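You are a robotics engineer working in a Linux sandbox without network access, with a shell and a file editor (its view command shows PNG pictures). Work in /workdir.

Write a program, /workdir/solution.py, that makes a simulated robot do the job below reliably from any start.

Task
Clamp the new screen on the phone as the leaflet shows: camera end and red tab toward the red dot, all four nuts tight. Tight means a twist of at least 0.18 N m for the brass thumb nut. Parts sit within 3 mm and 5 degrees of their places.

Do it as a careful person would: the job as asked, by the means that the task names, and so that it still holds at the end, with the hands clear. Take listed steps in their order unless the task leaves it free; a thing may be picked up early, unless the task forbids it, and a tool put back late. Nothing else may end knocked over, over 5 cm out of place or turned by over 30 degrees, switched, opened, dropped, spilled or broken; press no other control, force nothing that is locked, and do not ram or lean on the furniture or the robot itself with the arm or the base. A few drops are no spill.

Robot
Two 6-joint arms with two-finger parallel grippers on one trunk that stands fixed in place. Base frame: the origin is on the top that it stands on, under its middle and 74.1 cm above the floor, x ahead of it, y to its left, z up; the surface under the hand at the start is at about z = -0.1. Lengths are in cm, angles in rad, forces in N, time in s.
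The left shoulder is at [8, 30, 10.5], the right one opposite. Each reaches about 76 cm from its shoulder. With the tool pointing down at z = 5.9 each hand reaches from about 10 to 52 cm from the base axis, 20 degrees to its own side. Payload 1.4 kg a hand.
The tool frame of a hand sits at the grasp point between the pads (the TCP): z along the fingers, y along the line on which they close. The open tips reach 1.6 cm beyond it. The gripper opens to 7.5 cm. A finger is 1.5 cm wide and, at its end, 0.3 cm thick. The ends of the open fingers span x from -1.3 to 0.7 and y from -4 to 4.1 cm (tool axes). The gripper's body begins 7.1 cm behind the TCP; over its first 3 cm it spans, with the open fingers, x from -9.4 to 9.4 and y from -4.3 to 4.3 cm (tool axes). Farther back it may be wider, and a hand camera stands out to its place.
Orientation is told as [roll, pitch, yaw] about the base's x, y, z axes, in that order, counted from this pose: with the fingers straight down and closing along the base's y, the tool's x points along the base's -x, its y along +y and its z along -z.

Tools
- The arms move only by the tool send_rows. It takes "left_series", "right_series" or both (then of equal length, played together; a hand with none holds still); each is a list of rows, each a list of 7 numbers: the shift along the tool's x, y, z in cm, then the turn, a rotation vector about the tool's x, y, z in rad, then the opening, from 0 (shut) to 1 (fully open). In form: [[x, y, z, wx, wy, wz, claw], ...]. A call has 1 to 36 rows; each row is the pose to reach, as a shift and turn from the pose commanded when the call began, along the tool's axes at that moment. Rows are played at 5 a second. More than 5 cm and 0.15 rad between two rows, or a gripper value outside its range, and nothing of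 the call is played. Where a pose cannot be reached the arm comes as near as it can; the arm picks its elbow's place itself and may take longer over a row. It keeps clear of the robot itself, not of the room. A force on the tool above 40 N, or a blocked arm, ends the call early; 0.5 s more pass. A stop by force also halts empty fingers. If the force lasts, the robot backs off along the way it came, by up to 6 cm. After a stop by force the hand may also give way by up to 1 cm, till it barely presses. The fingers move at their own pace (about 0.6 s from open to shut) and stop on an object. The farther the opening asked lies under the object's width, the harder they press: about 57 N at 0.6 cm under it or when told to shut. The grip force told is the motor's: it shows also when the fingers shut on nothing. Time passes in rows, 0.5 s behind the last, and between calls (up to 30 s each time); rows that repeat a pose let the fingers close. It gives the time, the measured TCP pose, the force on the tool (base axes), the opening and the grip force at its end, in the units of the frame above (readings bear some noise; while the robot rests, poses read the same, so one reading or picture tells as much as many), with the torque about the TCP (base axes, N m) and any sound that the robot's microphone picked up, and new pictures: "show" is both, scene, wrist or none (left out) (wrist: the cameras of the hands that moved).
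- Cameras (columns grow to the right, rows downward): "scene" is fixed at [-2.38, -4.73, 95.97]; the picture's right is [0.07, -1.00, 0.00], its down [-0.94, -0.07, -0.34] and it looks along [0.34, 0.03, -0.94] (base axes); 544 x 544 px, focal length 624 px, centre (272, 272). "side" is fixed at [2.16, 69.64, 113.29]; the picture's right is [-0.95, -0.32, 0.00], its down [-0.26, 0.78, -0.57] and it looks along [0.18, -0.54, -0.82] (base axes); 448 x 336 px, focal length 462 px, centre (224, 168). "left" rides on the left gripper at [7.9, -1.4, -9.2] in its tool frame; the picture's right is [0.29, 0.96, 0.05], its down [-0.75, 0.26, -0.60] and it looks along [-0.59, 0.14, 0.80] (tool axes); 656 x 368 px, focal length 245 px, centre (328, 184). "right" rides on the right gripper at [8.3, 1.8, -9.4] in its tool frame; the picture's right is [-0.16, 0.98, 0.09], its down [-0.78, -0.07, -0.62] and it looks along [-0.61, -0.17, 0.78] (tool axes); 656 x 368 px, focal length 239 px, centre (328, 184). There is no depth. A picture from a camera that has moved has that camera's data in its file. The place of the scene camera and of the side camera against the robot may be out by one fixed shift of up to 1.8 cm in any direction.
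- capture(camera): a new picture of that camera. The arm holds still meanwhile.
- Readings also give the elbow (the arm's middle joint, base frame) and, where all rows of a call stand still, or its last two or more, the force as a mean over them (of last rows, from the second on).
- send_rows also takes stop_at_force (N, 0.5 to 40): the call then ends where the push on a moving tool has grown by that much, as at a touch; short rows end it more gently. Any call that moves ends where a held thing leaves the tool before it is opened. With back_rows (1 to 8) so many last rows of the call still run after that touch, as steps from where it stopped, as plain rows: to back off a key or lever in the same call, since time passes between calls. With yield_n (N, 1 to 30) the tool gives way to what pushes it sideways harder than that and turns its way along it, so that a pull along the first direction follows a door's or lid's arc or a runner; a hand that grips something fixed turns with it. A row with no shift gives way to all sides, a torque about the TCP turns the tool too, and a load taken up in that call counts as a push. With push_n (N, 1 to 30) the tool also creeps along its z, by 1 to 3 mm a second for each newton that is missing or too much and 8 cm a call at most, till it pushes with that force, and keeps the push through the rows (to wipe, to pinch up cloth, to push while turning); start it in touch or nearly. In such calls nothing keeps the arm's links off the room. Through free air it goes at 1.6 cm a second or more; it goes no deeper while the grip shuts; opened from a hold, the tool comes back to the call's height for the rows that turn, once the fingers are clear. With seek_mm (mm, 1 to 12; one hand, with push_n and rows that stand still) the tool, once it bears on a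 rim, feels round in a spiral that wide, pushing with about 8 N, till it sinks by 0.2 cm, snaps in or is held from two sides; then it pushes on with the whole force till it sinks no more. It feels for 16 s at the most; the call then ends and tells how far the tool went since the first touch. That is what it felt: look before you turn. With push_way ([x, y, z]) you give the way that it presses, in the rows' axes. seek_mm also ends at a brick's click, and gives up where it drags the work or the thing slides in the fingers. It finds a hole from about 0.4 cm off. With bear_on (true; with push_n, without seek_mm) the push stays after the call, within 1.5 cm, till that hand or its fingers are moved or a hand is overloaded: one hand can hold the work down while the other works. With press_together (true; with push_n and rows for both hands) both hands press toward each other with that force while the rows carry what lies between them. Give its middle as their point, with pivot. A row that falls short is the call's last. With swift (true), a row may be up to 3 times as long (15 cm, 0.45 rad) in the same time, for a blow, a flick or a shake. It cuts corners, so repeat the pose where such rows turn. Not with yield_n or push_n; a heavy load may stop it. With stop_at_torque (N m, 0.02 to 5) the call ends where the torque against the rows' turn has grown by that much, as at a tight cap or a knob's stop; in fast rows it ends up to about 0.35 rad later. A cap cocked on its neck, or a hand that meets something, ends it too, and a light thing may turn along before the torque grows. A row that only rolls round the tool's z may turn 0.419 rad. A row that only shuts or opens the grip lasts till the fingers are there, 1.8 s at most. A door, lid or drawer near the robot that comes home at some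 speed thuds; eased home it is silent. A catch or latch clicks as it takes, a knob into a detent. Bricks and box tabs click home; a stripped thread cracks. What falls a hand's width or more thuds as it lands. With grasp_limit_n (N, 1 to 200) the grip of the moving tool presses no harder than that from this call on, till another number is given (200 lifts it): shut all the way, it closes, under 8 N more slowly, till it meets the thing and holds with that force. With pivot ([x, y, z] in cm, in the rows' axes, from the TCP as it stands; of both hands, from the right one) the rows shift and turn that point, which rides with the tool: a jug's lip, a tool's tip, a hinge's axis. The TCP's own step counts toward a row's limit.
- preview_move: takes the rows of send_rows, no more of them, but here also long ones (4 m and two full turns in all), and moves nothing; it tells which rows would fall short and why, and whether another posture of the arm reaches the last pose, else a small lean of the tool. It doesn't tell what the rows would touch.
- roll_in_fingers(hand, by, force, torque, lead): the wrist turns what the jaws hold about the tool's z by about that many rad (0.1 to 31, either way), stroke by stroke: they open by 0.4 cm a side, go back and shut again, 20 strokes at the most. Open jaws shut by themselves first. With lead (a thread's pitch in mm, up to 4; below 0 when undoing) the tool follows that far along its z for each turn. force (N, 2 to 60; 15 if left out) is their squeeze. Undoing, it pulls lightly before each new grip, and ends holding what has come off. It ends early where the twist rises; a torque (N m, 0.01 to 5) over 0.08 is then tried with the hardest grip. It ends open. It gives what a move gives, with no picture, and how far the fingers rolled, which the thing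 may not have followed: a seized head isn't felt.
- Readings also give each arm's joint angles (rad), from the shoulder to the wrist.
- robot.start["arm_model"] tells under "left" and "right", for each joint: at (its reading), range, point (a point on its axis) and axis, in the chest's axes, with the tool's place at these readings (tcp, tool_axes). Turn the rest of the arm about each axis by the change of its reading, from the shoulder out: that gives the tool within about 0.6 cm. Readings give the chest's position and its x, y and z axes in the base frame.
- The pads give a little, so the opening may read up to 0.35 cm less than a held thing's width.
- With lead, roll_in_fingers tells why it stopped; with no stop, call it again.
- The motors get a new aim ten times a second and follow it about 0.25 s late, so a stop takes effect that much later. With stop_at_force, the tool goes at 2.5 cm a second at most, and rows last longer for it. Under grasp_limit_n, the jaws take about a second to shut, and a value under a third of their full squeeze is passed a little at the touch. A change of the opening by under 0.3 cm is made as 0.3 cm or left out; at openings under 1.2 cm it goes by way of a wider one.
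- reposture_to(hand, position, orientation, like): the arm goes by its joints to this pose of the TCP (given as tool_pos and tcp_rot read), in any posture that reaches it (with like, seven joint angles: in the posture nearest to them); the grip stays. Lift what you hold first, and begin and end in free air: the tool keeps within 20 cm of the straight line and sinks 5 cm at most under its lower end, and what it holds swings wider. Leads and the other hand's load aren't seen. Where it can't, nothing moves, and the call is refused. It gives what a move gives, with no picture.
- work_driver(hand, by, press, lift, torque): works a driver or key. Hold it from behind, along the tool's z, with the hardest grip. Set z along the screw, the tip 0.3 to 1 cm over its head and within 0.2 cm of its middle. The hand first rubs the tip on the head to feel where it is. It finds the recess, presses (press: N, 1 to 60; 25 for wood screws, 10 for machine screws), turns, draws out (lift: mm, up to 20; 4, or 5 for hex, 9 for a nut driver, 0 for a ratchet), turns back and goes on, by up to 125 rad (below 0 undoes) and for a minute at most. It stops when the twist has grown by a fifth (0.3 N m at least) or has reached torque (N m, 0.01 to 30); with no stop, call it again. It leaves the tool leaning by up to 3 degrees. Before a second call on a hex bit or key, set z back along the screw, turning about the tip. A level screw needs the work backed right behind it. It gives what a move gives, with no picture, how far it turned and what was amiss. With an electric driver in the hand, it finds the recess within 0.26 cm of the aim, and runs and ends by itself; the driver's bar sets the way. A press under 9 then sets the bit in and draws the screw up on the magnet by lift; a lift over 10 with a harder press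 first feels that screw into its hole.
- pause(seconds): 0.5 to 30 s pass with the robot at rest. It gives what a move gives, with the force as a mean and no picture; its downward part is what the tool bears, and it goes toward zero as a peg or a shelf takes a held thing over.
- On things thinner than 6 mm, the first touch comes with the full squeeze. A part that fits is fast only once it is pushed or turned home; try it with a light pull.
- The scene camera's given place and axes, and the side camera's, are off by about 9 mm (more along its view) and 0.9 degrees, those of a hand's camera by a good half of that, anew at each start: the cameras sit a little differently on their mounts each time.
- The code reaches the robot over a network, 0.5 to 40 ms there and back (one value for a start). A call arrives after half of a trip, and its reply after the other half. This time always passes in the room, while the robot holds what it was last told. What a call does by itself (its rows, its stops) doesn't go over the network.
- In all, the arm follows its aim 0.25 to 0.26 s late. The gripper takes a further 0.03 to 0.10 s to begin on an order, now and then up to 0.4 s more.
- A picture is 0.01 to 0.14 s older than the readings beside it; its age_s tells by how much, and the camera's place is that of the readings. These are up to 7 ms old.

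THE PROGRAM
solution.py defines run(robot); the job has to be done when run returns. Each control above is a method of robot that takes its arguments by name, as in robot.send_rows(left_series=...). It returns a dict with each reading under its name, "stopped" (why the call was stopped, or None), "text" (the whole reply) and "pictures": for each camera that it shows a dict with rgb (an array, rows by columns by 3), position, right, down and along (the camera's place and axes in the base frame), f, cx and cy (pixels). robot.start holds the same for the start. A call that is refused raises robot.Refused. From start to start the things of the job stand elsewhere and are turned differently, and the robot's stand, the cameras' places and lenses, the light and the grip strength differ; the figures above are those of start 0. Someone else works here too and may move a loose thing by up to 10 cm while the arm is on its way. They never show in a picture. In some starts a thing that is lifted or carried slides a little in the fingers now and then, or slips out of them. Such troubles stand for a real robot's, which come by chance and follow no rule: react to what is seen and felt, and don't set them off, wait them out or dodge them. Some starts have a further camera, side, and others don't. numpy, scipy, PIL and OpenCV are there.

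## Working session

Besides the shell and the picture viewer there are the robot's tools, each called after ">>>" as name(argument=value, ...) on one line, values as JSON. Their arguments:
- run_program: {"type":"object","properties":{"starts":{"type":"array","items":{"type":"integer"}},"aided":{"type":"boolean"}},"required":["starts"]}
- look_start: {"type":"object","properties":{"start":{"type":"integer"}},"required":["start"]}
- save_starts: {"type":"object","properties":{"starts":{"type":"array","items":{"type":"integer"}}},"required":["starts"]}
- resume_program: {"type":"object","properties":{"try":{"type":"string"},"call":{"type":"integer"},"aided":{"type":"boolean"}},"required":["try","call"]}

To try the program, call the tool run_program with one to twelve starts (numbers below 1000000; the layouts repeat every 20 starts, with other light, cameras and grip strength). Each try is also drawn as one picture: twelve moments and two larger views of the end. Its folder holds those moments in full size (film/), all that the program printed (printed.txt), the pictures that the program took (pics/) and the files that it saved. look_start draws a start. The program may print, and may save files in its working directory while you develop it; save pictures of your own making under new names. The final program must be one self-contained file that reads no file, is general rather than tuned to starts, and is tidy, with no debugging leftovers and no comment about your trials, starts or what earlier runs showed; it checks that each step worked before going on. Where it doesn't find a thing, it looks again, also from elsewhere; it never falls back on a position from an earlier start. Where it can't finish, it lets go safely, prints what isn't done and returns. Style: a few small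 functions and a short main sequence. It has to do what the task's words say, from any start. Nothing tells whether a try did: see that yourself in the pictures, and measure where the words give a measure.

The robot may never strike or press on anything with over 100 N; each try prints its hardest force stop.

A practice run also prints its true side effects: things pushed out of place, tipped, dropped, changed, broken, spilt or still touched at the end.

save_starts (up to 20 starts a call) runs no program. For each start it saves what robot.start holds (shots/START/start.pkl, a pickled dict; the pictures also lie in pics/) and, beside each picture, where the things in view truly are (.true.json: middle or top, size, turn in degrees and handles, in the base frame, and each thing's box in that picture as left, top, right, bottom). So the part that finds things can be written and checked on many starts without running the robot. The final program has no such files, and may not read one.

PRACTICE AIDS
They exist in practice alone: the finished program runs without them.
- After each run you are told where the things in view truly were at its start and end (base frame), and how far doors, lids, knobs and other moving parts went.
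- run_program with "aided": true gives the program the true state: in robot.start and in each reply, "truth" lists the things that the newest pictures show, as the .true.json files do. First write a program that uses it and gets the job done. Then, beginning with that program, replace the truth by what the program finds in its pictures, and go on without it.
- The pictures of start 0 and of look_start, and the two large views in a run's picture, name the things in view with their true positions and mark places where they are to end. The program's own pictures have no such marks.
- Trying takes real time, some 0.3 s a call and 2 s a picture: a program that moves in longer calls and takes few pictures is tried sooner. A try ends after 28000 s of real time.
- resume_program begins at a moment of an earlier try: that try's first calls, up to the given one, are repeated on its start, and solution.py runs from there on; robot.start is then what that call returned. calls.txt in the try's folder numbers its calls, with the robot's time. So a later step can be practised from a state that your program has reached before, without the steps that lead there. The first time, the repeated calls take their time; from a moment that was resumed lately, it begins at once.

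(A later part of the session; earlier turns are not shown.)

```bash
cd /workdir && cat src/45_survey.py src/50_room.py src/55_travel.py
```

```text
# ---------------------------------------------------------------- where the base and the arms truly are

class Survey:
    """A Kalman filter over both arms' joint offsets, the pose of the base and the size of the parts."""
    NOISE = np.diag(np.square([0.1, 0.1, 0.1, 0.004, 0.004, 0.005]))
    DRIFT = np.diag(np.square([0.0005] * 12 + [0.015, 0.015, 0, 0.001, 0]))
    SHOVE = np.diag(np.square([0] * 12 + [1, 1, 0, 0.1, 0]))

    def __init__(self, arms, base, scale):
        self.arms = arms
        self.adopt(np.r_[np.zeros(12), base[:3, 3], heading(base), scale])
        self.spread = np.diag(np.square([0] * 12 + [2, 2, 0.6, 0.03, 0.02]))
        for k, arm in enumerate(arms):      # the offsets turn the tool much more than they shift it
            shifts = arm.chain(arm.zero)[1][:3] / 0.8
            loose = np.diag(1 / np.square([0.04, 0.04, 0.04, 0.06, 0.06, 0.09]))
            self.spread[6 * k:6 * k + 6, 6 * k:6 * k + 6] = inv(loose + shifts.T @ shifts)

    def adopt(self, state):
        self.state, self.base, self.scale = state, frame(state[12:15], state[15] * UP), state[16]
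        self.bench = state[14] - SLAB * self.scale
        self.arms[0].offset, self.arms[1].offset = state[:6], state[6:12]

    def update(self, arm, view):
        """Take in the pose of the base as the arm's camera sees it."""
        view, before = scaled(view, 1 / self.scale), self.state

        def misfit(state):
            self.adopt(state)
            return difference(arm.pose(), self.base @ inv(arm.mount @ scaled(view, self.scale)))

        state, spread = before, self.spread + self.DRIFT
        for turn in range(3):
            miss = misfit(state)
            rates = np.transpose([(misfit(state + step) - miss) / 1e-5 for step in np.eye(17) * 1e-5])
            if turn == 0 and miss @ np.linalg.solve(rates @ spread @ rates.T + self.NOISE, miss) > 25:
                spread = spread + self.SHOVE
            gain = spread @ rates.T @ inv(rates @ spread @ rates.T + self.NOISE)
            if turn == 0: trace("survey miss", miss * [10, 10, 10, 1e3, 1e3, 1e3])  #DEV
            state = before - gain @ (miss + rates @ (before - state))
        self.spread = spread - gain @ rates @ spread
        self.adopt(state)


# ---------------------------------------------------------------- what stands where

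class Room:
    """The arms, the things as they were last seen, and the parts that are in their seats."""
    POLE = [disc(0, 0, 5.5, 0, 6), disc(0, 0, 4.5, 6, 11), disc(0, 0, 2.7, 11, 90)]
    SHOULDERS = [solid for y in (-30, 30) for solid in (box(6, y, 3.5, 10, 0, 2), disc(6, y, 7.2, 2, 12))]
    NEIGHBOURS = [box(70, y, 28, 30, 0, 30) for y in (-79, 79)]

    def __init__(self, robot):
        self.robot, self.arms = robot, [Arm(robot, "left"), Arm(robot, "right")]
        self.arms[0].berth, self.arms[1].berth = self.arms[0].swung(0.9, 24, 12), self.arms[1].swung(-0.2, 25, 12)
        self.other = dict(zip(self.arms, self.arms[::-1]))
        self.parked_balls = {arm: np.vstack([arm.balls(arm.solve(arm.berth)[0], 0)[:18], [*apply(arm.berth, [-2, 0, -10]), 9]])
                             for arm in self.arms}
        self.survey = Survey(self.arms, frame(UP), 1.0)
        self.sightings = defaultdict(list)      # for each kind, pairs of score and pose, the surest first
        self.placed = []                # pairs of kind and seat
        self.turned = defaultdict(float)        # how far the nut in a seat has been turned
        self.awkward = []               # poses of the tool that have led to trouble
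        self.mistaken = []              # poses where a part was sighted and could not be taken
        self.measured = {}              # for a kind, the pose in which a close view has just shown it
        self.unsure = None              # a move that may have left its part on a stud
        self.scene_error, self.untouched, self.twists = np.eye(4), None, cycle((0, 1, -1))

    def open_seats(self, kind):
        return [seat for seat in kind.seats if (kind, seat) not in self.placed]

    def seat_pose(self, seat):
        return self.survey.base @ frame(np.multiply(seat, self.survey.scale))

    def assembly(self, shown=()):
        """The solids of the base and its parts; of those that are not shown, only what they hide counts."""
        return BASE.solids + [solid.shifted(seat) for kind, seat in self.placed
                              for solid in (kind.solids if kind in shown else kind.bulk)]

    def things(self):
        """Kind, pose and scale of all that stands in the way."""
        things = [(kind, pose) for kind, sightings in self.sightings.items() for _, pose in sightings]
        things += [(STUD, self.seat_pose(seat)) for seat in STUD.seats]
        things += [(kind, self.seat_pose(seat)) for kind, seat in self.placed if kind is PLATE]
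        return [(kind, pose, 1 if kind is LEAFLET else self.survey.scale) for kind, pose in things]

    def gaps(self, points, besides=()):
        """How far each point is from the nearest thing, besides those that stand at the given poses."""
        gaps = [solid.distance(points) for solid in self.POLE + self.SHOULDERS + self.NEIGHBOURS]
        for kind, pose, scale in self.things():
            local = apply(inv(pose), np.vstack([points] + [[*other[:2, 3], -9] for other in besides])) / scale
            gap = np.min([solid.distance(local) for solid in kind.bulk], axis=0) * scale
            if kind is LEAFLET or (gap[len(points):] > 0).all():
                gaps.append(gap[:len(points)])
        return np.min(gaps, axis=0)

    def clearance(self, arm, path, width, besides):
        balls, others = np.vstack([arm.balls(joints, width)[5:] for joints in path]), self.parked_balls[self.other[arm]]
        to_other_arm = (cdist(balls[:, :3], others[:, :3]) - others[:, 3]).min(1) - 1.5
        return (np.minimum(self.gaps(balls[:, :3], besides), to_other_arm) - balls[:, 3]).min()

    def strain(self, arm, tool, width):
        """How ill a pose of the tool suits an arm: 0 if it is reached with room to spare."""
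        if abs(arm.twist(tool)) > 2.3 or tool[2, 2] > -0.75 or arm.reach(tool @ frame([-4.4, 0, -16.5])) > 61:
            return 99
        joints, miss = arm.solve(tool, 0.05)
        if miss > 1:
            return 99
        cramped, stretched = max(0, 1.5 - self.clearance(arm, [joints], width, [tool])), max(0, 0.85 - joints[2])
        tried = sum(norm(difference(tool, other) * [1, 1, 1, 10, 10, 10]) < 3 for other in self.awkward)
        return 30 * miss + 3 * arm.solve(raised(tool, 4), joints=joints)[1] + 5 * cramped ** 2 + 80 * stretched ** 2 + 2 * tried

    def scene(self):
        photo = Photo(self.robot.capture(camera="scene")["pictures"]["scene"])
        photo.pose = self.scene_error @ photo.pose
        for arm in self.arms:
            photo.cover_balls(arm.balls(arm.joints, arm.width) * [1, 1, 1, 0.6])
        trace_photo(None, photo)  #DEV
        return photo

    def resting(self, photo, kind, pose):
        """A pose on the bench, moved along its line of sight onto the base or the plate if these are in the way."""
        ray = (photo.pose - pose)[:3, 3]
        steps = np.outer(np.arange(6, 0, -0.1), ray / ray[2])
        supports = [(other, place) for other, place, _ in self.things() if other in (BASE, PLATE) and other is not kind]
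        supports += [(other, self.seat_pose(seat)) for other, seat in self.placed if not other.small]
        for step, (other, place) in product(steps, supports):
            if other.bulk[0].distance(apply(inv(place), [pose[:3, 3] + step]) / self.survey.scale) < -0.3:
                return frame(step) @ pose
        return pose

    def note(self, photo, kinds, middle=(35, 0), span=48):
        """Take in where the picture shows things of these kinds; what it does not show is remembered."""
        scale = self.survey.scale
        for kind in kinds:
            for other, pose, size in self.things():
                if other is LEAFLET and kind is not LEAFLET:
                    photo.cover(pose, [solid.vertices() for solid in other.bulk])
                elif other is STUD and not kind.ways:
                    photo.cover(pose, [disc(0, 0, 1.2, 0, 5.5).vertices() * size])
                elif other is PLATE and kind.small:
                    photo.cover(pose, [other.bulk[1].vertices() * size])
            search = kind, np.r_[middle, self.survey.bench + kind.level], span, 1 if kind is LEAFLET else scale
            found, doubtful = sweep(photo, *search), self.mistaken
            if kind.righted:            # what has lain there all along is hardly a fallen part
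                doubtful = doubtful + 2 * [pose for score, pose in sweep(self.untouched, *search) if score > kind.sure - 0.06]
            trace("  sweep", kind.name, [(round(float(s), 2), p[:2, 3].round(1).tolist()) for s, p in found if s > kind.sure - 0.1])  #DEV
            new = [(score, self.resting(photo, kind, pose)) for score, pose in found if score > kind.sure and pose[0, 3] > -2]
            old = [(kind.sure + (0.3 if apart(pose, self.survey.base) < 7.5 else 0.05), pose) for _, pose in self.sightings[kind]
                   if all(apart(pose, other) > 2.5 for _, other in new)]
            rated = [(score - 0.04 * sum(apart(pose, other) < 2.5 for other in doubtful), pose) for score, pose in new + old]
            rated = sorted((sighting for sighting in rated if sighting[0] > kind.sure), key=lambda sighting: -sighting[0])
            self.sightings[kind] = rated[:len(self.open_seats(kind))]


# ---------------------------------------------------------------- getting about

def travel(room, arm, goal):
    """Go up, across and down to the goal, round anything tall, with the other arm out of the way."""
    if goal is not arm.berth:
        park(room, room.other[arm])
    height, width, ends = room.survey.bench + 11, 7.5 * arm.claw or arm.width, (arm.pose(), goal)
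    first, last = (raised(pose, max(0, height - pose[2, 3])) for pose in ends)
    wanted = min(1.8, room.clearance(arm, [arm.solve(pose)[0] for pose in (first, last)], width, ends)) - 0.3
    detours = [[]] + [[arm.swung(bearing, reach, height, twist)] for twist in (0, 1.3, -1.3) for reach in (28, 21, 36)
                      for bearing in np.linspace(arm.bearing(first), arm.bearing(last), 3)]

    def lack(detour):
        path = arm.path([*detour, last], 5, arm.solve(first)[0])
        inside = min(arm.reach(first), arm.reach(last), 19) - 1 - min(arm.reach(arm.pose(joints)) for joints in path)
        return max(inside / 4, wanted - room.clearance(arm, path, width, ends))

    missing, detour = cheapest(((lack(detour), detour) for detour in detours), 0)
    if detour or missing > 0: trace("  detour", missing, wanted, [p[:3, 3] for p in detour])  #DEV
    if missing > 1.5 and goal is not arm.berth:
        raise Trouble(f"the {arm.side} arm has no clear way")
    arm.move(first, *detour, last, goal)


def park(room, *arms):
    for arm in arms:
        if not arm.parked:
            travel(room, arm, arm.berth)
            arm.parked = True


def views(room):
    """Pictures of the bench from ever more places, each with the middle and span of what it shows."""
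    yield room.scene(),
    park(room, *room.arms)
    yield room.scene(),
    for (bearing, reach, twist), arm in product(((0.5, 24, 0), (0, 22, 1.3), (0, 22, -1.3), (0, 36, 0), (1, 24, 0),
                                                (0.6, 34, 0), (1, 22, 1.3), (-0.4, 24, 0)), room.arms[::-1]):
        inward = -np.sign(arm.points[0, 1])
        tool = arm.swung(inward * bearing, reach, room.survey.bench + 12, inward * twist)
        if room.strain(arm, tool, arm.width) < 8:
            travel(room, arm, tool)
            yield arm.look(), tool[:2, 3], 24
            yield room.scene(),


def find(room, kind):
    """How a thing of this kind lies, and where; it is looked for from other places until it shows."""
    for count, (photo, *area) in enumerate(views(room)):
        room.note(photo, PARTS[PARTS.index(kind):] if kind in PARTS and not area else [kind], *area)
        if count and not any(room.sightings[state] for state in states(kind)):
            room.note(photo, states(kind)[1:], *area)
        for state in states(kind)[::-1]:
            if room.sightings[state]:
                pose = room.sightings[state][0][1]
                return state, next(other for other in (room.measured.get(state, pose), pose) if apart(pose, other) < 3)
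    room.mistaken = []
    raise Trouble(f"no {kind.name} is to be seen")


def see_base(room, arm, photo):
    """The pose of the base in a picture of the hand's camera, which also improves the survey."""
    survey, solids = room.survey, room.assembly([PLATE])
    fit = photo.fit(solids, survey.base, survey.scale, [0.5] * 3 + [0.02, 0.02, 0.03], reaches=(10, 8, 5, 3, 2, 2))
    if fit.share < 0.6:
        start = photo.slide(solids, scaled(inv(photo.pose) @ survey.base, 1 / survey.scale), 4)
        wide = photo.fit(solids, survey.base, survey.scale, [2] * 3 + [0.1] * 3, start, (20, 14, 10, 8, 5, 3, 2, 2))
        fit = max(fit, wide, key=lambda fit: fit.count)
    trace("  base", fit.share, fit.count)  #DEV
    if fit.share < 0.45:
        raise Trouble("the base is not where it was")
    if not room.open_seats(PLATE):      # the plate has play on the studs, so it must not have the last word
        first = fit  #DEV
        fit = photo.fit(room.assembly(), fit.pose, survey.scale, [0.1, 0.1, 0.02, 0.002, 0.002, 0.01], reaches=(3, 2, 2))
        trace("  base2", fit.share, fit.count, difference(first.pose, fit.pose) * MM)  #DEV
    view = inv(photo.pose) @ fit.pose
    survey.update(arm, view)
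    room.sightings[BASE] = [(1, survey.base)]
    return arm.pose() @ arm.mount @ view


def get_bearings(room):
    """Find leaflet and base, and learn from several views of the base where the hands and cameras truly are."""
    room.scene_error = np.eye(4)
    park(room, *room.arms)
    find(room, LEAFLET)
    guess, photo = find(room, BASE)[1], room.scene()
    ray = (photo.fit(BASE.solids, guess, 1, [2, 2, 10, 0.001, 0.001, 0.1]).pose - photo.pose)[:3, 3]
    scale = (guess - photo.pose)[2, 3] / ray[2]
    survey = room.survey = Survey(room.arms, guess, scale)
    TR["survey"] = survey; trace("scale", scale, guess[:3, 3])  #DEV
    for arm in room.arms[::-1]:
        arm.calibrate()
        for twist in (0, 1.2, -1.2):
            tools = [tool_at(survey.base[:3, 3] + (8 if twist else 10) * UP, arm.bearing(survey.base) + twist * share)
                     @ frame([back, aside, 0]) for share in (1, 0.5) for back in (3.5, 0) for aside in (0, 3, -3)]
            studs = [room.seat_pose(seat) for seat in STUD.seats]
            travel(room, arm, cheapest(((-room.clearance(arm, [arm.solve(tool)[0]], 7.5, studs), tool) for tool in tools), -3)[1])
            see_base(room, arm, arm.look())
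            fit = photo.fit(BASE.solids, guess, survey.scale, [2, 2, 4, 0.001, 0.001, 0.1])
            error = frame((survey.base - fit.pose)[:3, 3])
            room.sightings[LEAFLET] = [(1, error @ inv(room.scene_error) @ room.sightings[LEAFLET][0][1])]
            room.scene_error = error
    trace("survey", survey.state[:12] * 1e3, survey.state[12:16], survey.scale, error[:3, 3], true("base"))  #DEV
    room.untouched, photo.pose = photo, room.scene_error @ photo.pose
    return True
```

```bash
cd /workdir && cat src/60_plan.py src/70_handling.py src/80_nuts.py src/90_run.py
```

```text
# ---------------------------------------------------------------- choosing an arm and a grip

Hold = namedtuple("Hold", "arm lean shift grip")        # grip: the pose of the tool on the part, shifted off its middle
Move = namedtuple("Move", "hold start end seat")        # without a seat, the part is laid down to be taken anew


def holds(room, kind):
    flips = (0, np.pi) if kind.ways == 1 or kind.righted else (0,)
    leans = (0, 0.2, -0.2, 0.4, -0.4) + ((0.55, -0.55, 0.68, -0.65) if kind.small else ())
    shifts = (0, 3, -3) if kind in (PHONE, SCREEN, PAD) else (0,)
    height = kind.tips * room.survey.scale + 0.6
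    return [Hold(arm, lean, shift, backed(tool_at([shift, 0, height + 0.45 * abs(lean)], flip, lean), 1))
            for shift, lean, arm, flip in product(shifts, leans, room.arms, flips)]


def opening(room, kind):
    return min(7.5, kind.width * room.survey.scale + 1.7)


def stroke(room, arm, seat):
    """The yaws, from high to low, through which a hand can turn round a stud."""
    pose = raised(room.seat_pose(seat), 2.2)
    yaws = arm.bearing(pose) + np.arange(2.2, -2.3, -0.13)
    runs = groupby(yaws, lambda yaw: room.strain(arm, tool_at(pose[:3, 3], yaw), opening(room, NUT)) < 1.5)
    return max((list(run) for free, run in runs if free), key=len, default=[])


def rated_turns(room, kind, hold, pose, twist=0.0):
    """What it costs to hold a part in each of the like turns of a pose, the cheapest first."""
    def cost(tool):
        return (room.strain(hold.arm, tool, opening(room, kind)) + 6 * abs(hold.lean) + abs(hold.shift)
                + 0.5 * (abs(hold.arm.twist(tool)) - twist) ** 2 + 0.03 * abs(hold.arm.reach(tool) - 28))

    return sorted(((cost(turned @ hold.grip), turned) for turned in turns(pose, kind.ways or 16)), key=lambda offer: offer[0])


def best_turn(*arguments):
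    return rated_turns(*arguments)[0]


def best_take(room, kind, hold, start):
    """The best turn in which to take a part; near the robot's body, the robot is asked whether it would go there."""
    offers, arm = rated_turns(room, kind, hold, start), hold.arm
    inward = min((np.r_[point[:2] - start[:2, 3], 0] for point in (arm.points[0], 0 * UP)), key=norm)
    best = (np.inf, None) if norm(inward) < 19 and offers[0][0] < 60 else offers[0]
    for cost, turned in offers:
        for height in (-0.7, 1):
            if cost < min(best[0], 60):
                tool = frame(0.6 * inward / norm(inward) + height * UP) @ turned @ hold.grip
                cost += 12 * arm.shortfall(tool, opening(room, kind))
        best = cheapest([best, (cost, turned)])
    return best


def best_seat(room, kind, hold):
    """What it costs to put a part in with this hold, its pose there, and the seat."""
    offers = []
    for seat in room.open_seats(kind):
        pose = room.seat_pose(seat)
        if hold.shift or hold.lean and not kind.ways:
            offers.append((99, pose, seat))
        elif kind is NUT:
            yaws = stroke(room, hold.arm, seat)[2:] or [0]
            offers.append((5000 / len(yaws) ** 2.5, frame(pose[:3, 3], yaws[0] * UP), seat))
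        else:
            offers.append((*best_turn(room, kind, hold, pose, 0 if kind.ways else 1.4), seat))
    return cheapest(offers)


def bare_spots(room, kind, start):
    """Poses on the bench where the scene camera sees room for a part and the fingers."""
    park(room, *room.arms)
    photo = room.scene()
    room.note(photo, PARTS[PARTS.index(states(kind)[0]) + 1:])
    shade = np.log(photo.rgb + 20)
    busy = (cv2.morphologyEx(shade, cv2.MORPH_GRADIENT, np.ones((3, 3))).max(2) > 0.2) | (photo.covered > 0)
    half = kind.bulk[0].ring.max(0) * room.survey.scale + 1.5
    patch = np.array([[x, y, 0] for x in np.linspace(-half[0], half[0], 25) for y in np.linspace(-half[1], half[1], 15)])
    for x, y in product(range(10, 48, 3), range(-39, 42, 3)):
        if room.gaps(np.array([[x, y, -9]]))[0] > half[1]:
            for spot in turns(frame([x, y, room.survey.bench], heading(start) * UP), 12 if kind.ways else 1):
                points = apply(spot, patch)
                if busy[photo.index(photo.pixels(apply(inv(photo.pose), points)))].mean() < 0.02 and room.gaps(points).min() > 0:
                    yield spot


def plan_seating(room, kind, start):
    """The best move toward a seat: straight there, or to a spot where an arm gets a better grip."""
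    options = [(hold, best_take(room, kind, hold, start), best_seat(room, kind, hold)) for hold in holds(room, kind)]
    direct = cheapest((take[0] + put[0], Move(hold, take[1], *put[1:])) for hold, take, put in options)
    takers, putters = (sorted(options, key=lambda option: option[k][0])[:4 if kind.ways else 2] for k in (1, 2))
    bound = takers[0][1][0] + putters[0][2][0] + 7

    def relay(spot):
        firsts = [(hold, take, best_turn(room, kind, hold, spot)) for hold, take, _ in takers]
        cost, move = cheapest((take[0] + lay[0], Move(hold, take[1], lay[1], None)) for hold, take, lay in firsts)
        if cost < 99:
            cost += min(best_turn(room, kind, hold, spot)[0] + put[0] for hold, _, put in putters)
        return cost + 4, move

    trace("  direct", direct[0], bound)  #DEV
    if direct[0] > bound:
        spots = sorted(bare_spots(room, kind, start), key=lambda spot: apart(spot, start) + apart(spot, room.survey.base))
        direct = cheapest([direct, cheapest(map(relay, spots), bound)])
    return direct


def plan_righting(room, kind, start):
    """The best move that tips a fallen part most of a quarter turn, or else lays it where that can be done."""
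    heights = np.outer([kind.righted.height, -kind.height], UP) * room.survey.scale / 2
    tip = frame(heights[0], [0, -1.33, 0]) @ frame(heights[1])
    takers = sorted(((*best_take(room, kind, hold, start), hold) for hold in holds(room, kind)), key=lambda taker: taker[0])
    ways = [(*taker, tip) for taker in takers if taker[0] < 30 and abs(taker[2].lean) > 0.6] + [(*takers[0], np.eye(4))]

    def offers(spot):
        for cost, turned, hold, turn in ways:
            more, end = best_turn(room, states(kind)[0], hold._replace(grip=turn @ hold.grip), spot, 1.4 * (turn is not tip))
            yield cost + more + 25 * (turn is not tip), Move(hold, turned, end @ turn, None)

    spots = sorted(bare_spots(room, states(kind)[0], start),
                   key=lambda spot: apart(spot, start) - 5 * min(10, room.gaps(spot[None, :3, 3])[0]))
    return cheapest((cheapest(offers(spot)) for spot in spots[:25]), ways[0][0] + 8)


def plan(room, kind, start):
    cost, move = (plan_righting if kind.righted else plan_seating)(room, kind, start)
    trace("PLAN", kind.name, cost, move.hold.arm.side, move.hold.lean, *[(p[:2, 3].round(1).tolist(), round(float(move.hold.arm.reach(p))), round(float(move.hold.arm.twist(p @ move.hold.grip)), 1)) for p in (move.start, move.end)], move.seat)  #DEV
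    if cost > 60:
        raise Trouble(f"neither arm can get at the {kind.name}")
    return move


# ---------------------------------------------------------------- taking parts and putting them in

Load = namedtuple("Load", "kind pose origin")           # a held part, its pose in the tool's frame, and where it lay
SHIFTS = [np.array([x, y, 0]) for x, y in ((0, 0), (1, 0), (-1, 0), (0, 1), (0, -1), (1, 1), (-1, -1), (1, -1), (-1, 1))]


def fit_loose(photo, kind, guess, scale, span):
    doubt = [1, 1, 0.4, 0.02, 0.02, 0.35 if kind.ways else 0.001] if kind.small else [1, 1, 1, 0.02, 0.02, 0.1]
    fit = photo.search(kind.solids, guess, scale, doubt, span)
    if not kind.small and fit.share < 0.75:     # it may lean on something
        leaning = [photo.fit(kind.solids, pose, scale, [2, 2, 2, 0.3, 0.3, 0.2], reaches=(30, 20, 14, 10, 8, 5, 3, 2, 2))
                   for pose in (fit.pose, guess, raised(guess, 2))]
        fit = max(fit, *leaning, key=lambda fit: fit.share)
    return fit


def see_part(room, arm, kind, guess, span):
    """The pose of a loose part, up to span from the guess."""
    photo, scale, fits = arm.look(), room.survey.scale, {}
    for state in states(kind):
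        start = guess if state is kind or not state.ways else sweep(photo, state, guess[:3, 3], 3, scale)[0][1]
        fits[state] = fit_loose(photo, state, start, scale, span)
    state = max(fits, key=lambda state: fits[state].share * fits[state].count ** 2)
    fit = fits[state]
    room.sightings[kind].pop(0)
    room.measured = {}
    trace("  see", kind.name, fit.share, fit.count, [round(float(f.share), 2) for f in fits.values()], difference(guess, fit.pose) * MM, near(kind, guess))  #DEV
    if fit.share < state.match:
        raise Trouble(f"the {kind.name} is not where it was")
    room.measured[state] = levelled(fit.pose) if kind.small else fit.pose
    room.sightings[state].insert(0, (1, room.measured[state]))
    if state is not kind:
        raise Trouble(f"the {kind.name} lies on another face")
    return room.measured[kind]


def see_load(room, arm, photo):
    """Measure how the part sits in the fingers, and mask it in the picture."""
    kind, scale = arm.load.kind, room.survey.scale
    doubt = [0.1, 0.1, 0.002, 0.005, 0.005, 0.001] if kind.small else [0.4, 0.3, 0.3, 0.04, 0.04, 0.1]
    fit = photo.fit(kind.solids, arm.pose() @ arm.load.pose, scale, doubt, reaches=(5, 3, 2, 2))
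    if not kind.small and fit.share < 0.6:
        fit = fit_loose(photo, kind, arm.pose() @ arm.load.pose, scale, 1.5)
    trace("  held", fit.share, fit.count, difference(arm.pose() @ arm.load.pose, fit.pose) * MM, arm.width / scale, near(kind, fit.pose))  #DEV
    if abs(arm.width - kind.width * scale) > 0.4 or not kind.small and fit.share < 0.4:
        raise Trouble(f"the {kind.name} is not held well")
    arm.load = arm.load._replace(pose=inv(arm.pose()) @ fit.pose)
    photo.cover(fit.pose, [solid.vertices() * scale for solid in kind.bulk])


def touch_bench(room, hold, kind, pose):
    """A small part's distance does not show well, so feel for the bench beside it. Tell the part's pose."""
    arm, scale = hold.arm, room.survey.scale
    ray = pose[:3, 3] + kind.height * scale * UP - (arm.pose() @ arm.mount)[:3, 3]
    arm.creep(raised(pose @ hold.grip, 1 - kind.tips * scale))
    arm.lower(raised(pose @ hold.grip, -1.2 - kind.tips * scale))
    trace("  bench", arm.tip_height() - pose[2, 3], arm.tip_height() - room.survey.bench)  #DEV
    if abs(arm.tip_height() - pose[2, 3]) < 0.9:      # or else a finger stands on something other than the part does
        pose = frame(ray * (arm.tip_height() - pose[2, 3]) / ray[2]) @ pose
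    doubt = [0.3, 0.3, 0.001] if hold.lean < 0.3 else [0.03, 0.3, 0.3]
    return levelled(arm.look().fit(kind.solids, pose, scale, doubt + [0.001] * 3, reaches=(5, 3, 2, 2)).pose)


def pick(room, kind, move):
    arm, grip, width = move.hold.arm, move.hold.grip, opening(room, kind)
    top, arm.claw = (kind.height - kind.tips) * room.survey.scale / np.cos(move.hold.lean), width / 7.5
    travel(room, arm, backed(move.start @ grip, top + 3))
    pose = see_part(room, arm, kind, move.start, 2.5)
    if room.strain(arm, pose @ grip, width) > room.strain(arm, move.start @ grip, width) + 8:
        raise Trouble(f"the {kind.name} needs another grip")
    arm.creep(backed(pose @ grip, top + 1 + max(move.hold.lean, 0)))
    pose = see_part(room, arm, kind, pose, 0.6)
    if kind.small:
        pose = touch_bench(room, move.hold, kind, pose)
        arm.creep(raised(pose @ grip, 0.15))
    arm.settle(pose @ grip)
    trace("  down", difference(arm.pose(), pose @ grip) * MM)  #DEV
    arm.grip(0, kind.force, 6)
    held = inv(arm.pose()) @ pose
    held[1, 3] = 0
    arm.load = Load(kind, held, room.sightings[kind].pop(0)[1])
    arm.move(raised(arm.pose(), 1), backed(raised(arm.pose(), 1), 2.2), pace=1)
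    see_load(room, arm, arm.look())
    room.measured = {}


def let_go(arm):
    """Open the fingers a little and draw them up. Tell where the part was."""
    tool, load, arm.load = arm.pose(), arm.load, None
    arm.grip(arm.width + (1.6 if load.kind is NUT else 1), rows=3)
    arm.move(raised(arm.pose(), 4), pace=1)
    return tool @ load.pose


def lay_down(room, arm, pose):
    kind, tool = arm.load.kind, pose @ inv(arm.load.pose)
    travel(room, arm, raised(tool, 1.8))
    gap = arm.lower(raised(tool, -1))
    trace("  laid", gap - 1)  #DEV
    pose = let_go(arm)
    if kind.righted and tilt(pose) > 1:
        middle = apply(pose, kind.height / 2 * UP)
        kind, pose = kind.righted, frame([*middle[:2], room.survey.bench], heading(pose) * UP)
    room.sightings[kind].insert(0, (1, levelled(pose)))


def put_aside(room, arm):
    """Lay the load back where it lay, or on a bare spot if that was on top of another thing."""
    kind, held, spot = arm.load
    if room.gaps(np.array([[*spot[:2, 3], -9]]))[0] < 0:
        spots = sorted(bare_spots(room, kind, spot), key=lambda other: apart(other, spot)) + [spot]
        spot = cheapest((best_turn(room, kind, Hold(arm, 0, 0, inv(held)), other) for other in spots), 2)[1]
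    lay_down(room, arm, spot)


def aim_at_seat(room, arm, seat):
    """The pose of the tool that brings its load to the entry above a seat, which is a pose in the base's frame."""
    photo, kind = arm.look(), arm.load.kind
    see_load(room, arm, photo)
    place = (room.survey.base if kind is PLATE else see_base(room, arm, photo)) @ seat      # the plate hides the base
    if not kind.ways:
        place = place @ frame(turn=heading(inv(place) @ arm.pose() @ arm.load.pose) * UP)
    trace("  off", difference(place, arm.pose() @ arm.load.pose) * MM)  #DEV
    return place @ frame(kind.entry * room.survey.scale * UP) @ inv(arm.load.pose)


def shake_down(arm):
    """Loose a sleeve that has caught where its stud's thread ends, and sway it until the fingers close on nothing."""
    tool, width = arm.pose(), arm.width
    for turn in (0, 0.4, -0.4, 0.2, -0.2, 0):
        arm.grip(width + 0.8, rows=3)
        arm.grip(0.9, rows=4)
        trace("  SHAKE", arm.width, width)  #DEV
        if arm.width < width - 0.15:
            break
        arm.grip(width + 0.8, rows=3)
        for aside in (0.7, -0.7, 0):
            arm.creep(tool @ frame(turn=turn * UP) @ frame([0, aside, 0]))


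def sink(room, arm, entry):
    """Lower the load from the entry. Tell whether it went in."""
    depth = arm.load.kind.entry * room.survey.scale - arm.load.kind.release
    target = raised(entry, -depth)
    target[:2, 3] = arm.pose()[:2, 3]
    gap = arm.lower(target)
    trace("  sink", gap, depth)  #DEV
    if arm.load.kind is SLEEVE and 0.25 < gap < depth - 0.8:
        shake_down(arm)
    return gap < max(0.6, depth - 0.8)


def put_in(room, arm, move):
    kind, seat = arm.load.kind, inv(room.survey.base) @ move.end
    seat[:3, 3] = np.multiply(move.seat, room.survey.scale)
    if kind.ways:
        seat = frame(seat[:3, 3], np.round(heading(seat) / np.pi) * np.pi * UP)
    hover = raised(room.survey.base @ seat, kind.entry * room.survey.scale + 1.6) @ inv(arm.load.pose)
    travel(room, arm, hover)
    unsure, room.unsure = room.unsure, move if kind.small else None
    for shift in SHIFTS[:{PLATE: 9, NUT: 1}.get(kind, 4)]:
        arm.poise(aim_at_seat(room, arm, seat), 0.7)
        entry = aim_at_seat(room, arm, seat) @ frame(0.17 * shift)
        arm.trim(entry, arm.load.pose[:3, 3], not kind.ways)
        arm.dip((arm.pose() - entry)[2, 3] + 0.35)
        trace("  DIP", difference(entry @ arm.load.pose, arm.pose() @ arm.load.pose) * MM)  #DEV
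        if start_thread(room, arm, move.seat) if kind is NUT else sink(room, arm, entry):
            return let_go(arm)
        arm.move(raised(arm.pose(), 1), hover, pace=1)
    room.unsure = unsure
    raise Trouble(f"the {kind.name} does not go in")


def is_seated(room, arm, kind, seat, released):
    """Look whether a part lies in its seat; if it still lies where it was released, it counts as loose again."""
    photo, scale = arm.look(), room.survey.scale
    place = see_base(room, arm, photo) @ frame(np.multiply(seat, scale))
    doubt = [0.3, 0.3, 0.2, 0.05, 0.05, 0.05] if kind.ways else [0.05, 0.05, 0.3, 0.01, 0.01, 0.001]
    fit = max(photo.fit(kind.seated, place, scale, doubt), photo.fit(kind.solids, released, scale, doubt),
              key=lambda fit: fit.share if kind is SLEEVE else fit.count)
    trace("SEATED", kind.name, fit.share, fit.count, difference(place, fit.pose)[:3] * 10, tilt(fit.pose), near(kind, place))  #DEV
    off = max((fit.pose - place)[2, 3] - 0.05, apart(place, fit.pose), 6 * tilt(fit.pose))
    shows, fits = fit.share > (0.52 if kind is SLEEVE else 0.35), off < (1.2 if kind.small else 0.3)
    if shows and not fits:
        room.sightings[kind].insert(0, (1, levelled(fit.pose)))
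    room.placed = [other for other in room.placed if other != (kind, seat)] + [(kind, seat)] * bool(shows and fits)
    room.unsure = None if shows and fits else room.unsure
    return shows and fits


def has_arrived(room, kind, move):
    """After trouble at a stud, look from another side whether the part has got there all the same."""
    arm, place = move.hold.arm, room.seat_pose(move.seat)
    arm.claw = opening(room, NUT) / 7.5
    travel(room, arm, tool_at([*place[:2, 3], room.survey.base[2, 3] + 9], arm.bearing(place) + next(room.twists)))
    return is_seated(room, arm, kind, move.seat, raised(place, (2.7 if kind is SLEEVE else kind.release) * room.survey.scale))


def bring(room, kind):
    """Take a part one move toward its seat. Tell whether it has arrived."""
    if room.unsure and has_arrived(room, kind, room.unsure):
        return True
    kind, pose = find(room, kind)
    room.mistaken.append(pose)
    move = plan(room, kind, pose)
    arm = move.hold.arm
    if kind is PLATE and move.seat:     # it will go on unseen, so survey the base from that very pose first
        for height in (6, 3):
            travel(room, arm, raised(move.end @ move.hold.grip, height))
            see_base(room, arm, arm.look())
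    room.awkward.append(move.start @ move.hold.grip)
    pick(room, kind, move)
    room.awkward[-1], room.mistaken = move.end @ move.hold.grip, []
    if move.seat:
        released = put_in(room, arm, move)
        room.placed += [] if kind.small else [(kind, move.seat)]
        if not is_seated(room, arm, kind, move.seat, released):
            raise Trouble(f"the {kind.name} does not lie in its seat")
    else:
        lay_down(room, arm, move.end)
    room.awkward.pop()
    return bool(move.seat)


# ---------------------------------------------------------------- the nuts

LEAD = 0.1 / (2 * np.pi)        # cm that a nut sinks for each rad
THREAD = 37                     # rad through which it turns freely, at the least
TIGHT = 0.3                     # N m by which the twist has to rise above that of free turning


def start_thread(room, arm, seat):
    """Turn the nut while pressing it on its stud. Tell whether it then withstands a light pull."""
    yaws, nut = stroke(room, arm, seat)[2:], arm.pose() @ arm.load.pose
    middle = np.r_[nut[:2, 3], arm.pose()[2, 3] - 0.35]
    arm.move(*(tool_at(middle, yaw) for yaw in yaws))
    height, room.turned[seat] = arm.pose()[2, 3], np.ptp(yaws)
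    for lift in (0.3, 0.6, 0.6):
        arm.creep(tool_at([*middle[:2], height + lift], yaws[-1]))
    trace("  THREAD", (height - middle[2] - 0.35) * 10, (arm.pose()[2, 3] - height) * 10, arm.width)  #DEV
    return arm.pose()[2, 3] < height + 0.15


def turn_tight(arm, middle, yaws):
    """Turn in short steps, the first with open fingers to learn the friction. Tell whether the twist rose enough."""
    twists = []
    for yaw in yaws[1:]:
        arm.move(tool_at(middle, yaw))
        twists.append(arm.reply[arm.side + "_torque"][2])
        if twists[-1] > max(np.median(twists[:1] + twists[:-4]), 0.08) + TIGHT:
            trace("  TWISTS", len(twists), twists[-7:], arm.width)  #DEV
            return True
        if arm.claw:
            arm.grip(0, 45, 5)
    trace("  twists", min(twists), np.median(twists), max(twists), arm.width)  #DEV
    return False


def screw_down(room, seat):
    """Turn a nut down, stroke by stroke: briskly while it must be loose, and then by feel until it is tight."""
    if seat in room.open_seats(NUT):
        bring(room, NUT)
        return False
    place, width = room.seat_pose(seat), opening(room, NUT)
    arm = max(room.arms, key=lambda arm: len(stroke(room, arm, seat)[:28]) - 0.1 * abs(arm.reach(place) - 28))
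    yaws, arm.claw = stroke(room, arm, seat), width / 7.5
    travel(room, arm, tool_at(place[:3, 3] + 5.5 * UP, yaws[0]))
    if not is_seated(room, arm, NUT, seat, raised(place, NUT.release)):
        room.unsure = Move(Hold(arm, 0, 0, None), None, None, seat)
        return False
    arm.settle(tool_at(room.seat_pose(seat)[:3, 3] + 4.2 * UP, yaws[0]))
    while room.turned[seat] < THREAD + 35:
        to_go = THREAD - room.turned[seat]
        place = see_base(room, arm, arm.look()) @ frame(np.multiply(seat, room.survey.scale))
        middle = place[:3, 3] + (1.6 + max(0.5, to_go * LEAD + 0.15)) * UP
        trace("  NUT", to_go, difference(arm.pose(), place)[:3] * 10, near(NUT, place))  #DEV
        arm.settle(tool_at(middle, yaws[0]))
        trace("  centred", difference(arm.pose(), place)[:3] * 10)  #DEV
        room.turned[seat] += np.ptp(yaws)
        if to_go > np.ptp(yaws) + 3:
            arm.grip(0, 18, 5)
            arm.move(*(tool_at(middle, yaw) for yaw in yaws[1:]))
        elif turn_tight(arm, middle, yaws):
            arm.grip(width, rows=3)
            arm.move(raised(arm.pose(), 4), pace=1)
            return True
        trace("  turned", difference(arm.pose(), place)[:3] * 10, arm.width, arm.reply[arm.side + "_torque"][2])  #DEV
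        arm.grip(width, rows=3)
        arm.move(*(tool_at(middle + 0.3 * UP, yaw) for yaw in yaws[::-1]))
    raise Trouble("a nut does not get tight")


# ---------------------------------------------------------------- the job

def clear_hands(room):
    """Put down what is held and take both hands out of the way."""
    if any(arm.adrift for arm in room.arms):
        for arm in room.arms:
            arm.rest()
    for arm in room.arms:
        if arm.load and not arm.claw and arm.width > 0.8:
            put_aside(room, arm)
        arm.load = None
        if not arm.claw:
            arm.grip(arm.width + 1.6, rows=3)
    park(room, *room.arms)
    return True


def persist(room, step, *arguments, tries=14):
    """Repeat a step until it tells that it is complete, clearing up after each trouble."""
    trouble = None
    for _ in range(tries):
        try:
            if trouble:
                print(f"Trying again, as {trouble}.")
                clear_hands(room)
            trouble = None
            trace("=====", step.__name__, *[getattr(a, "name", a) for a in arguments])  #DEV
            if step(room, *arguments):
                return
        except (Trouble, ValueError, room.robot.Refused) as error:
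            trouble = error
            trace("TROUBLE", error, "" if isinstance(error, Trouble) else __import__("traceback").format_exc())  #DEV
    raise Trouble(trouble or "no way was found")


def run(robot):
    robot = Spy(robot)  #DEV
    room = Room(robot)
    steps = [("finding the base", get_bearings)]
    steps += [(f"placing the {kind.name}" + ("s" if kind.small else ""), bring, kind) for kind in PARTS for _ in kind.seats]
    steps += [("tightening the nuts", screw_down, seat) for seat in 2 * NUT.seats]
    if TR.get("skip"): steps = steps[:-8]  #DEV
    try:
        while steps:
            persist(room, *steps[0][1:])
            steps.pop(0)
        print("The screen is clamped and all four nuts are tight.")
    except Trouble as trouble:
        print(f"Giving up, as {trouble}. Not done: {', '.join(dict.fromkeys(step[0] for step in steps))}.")
    try:
        persist(room, clear_hands, tries=3)
    except Trouble as trouble:
        print(f"Not done: clearing the hands, as {trouble}.")
```

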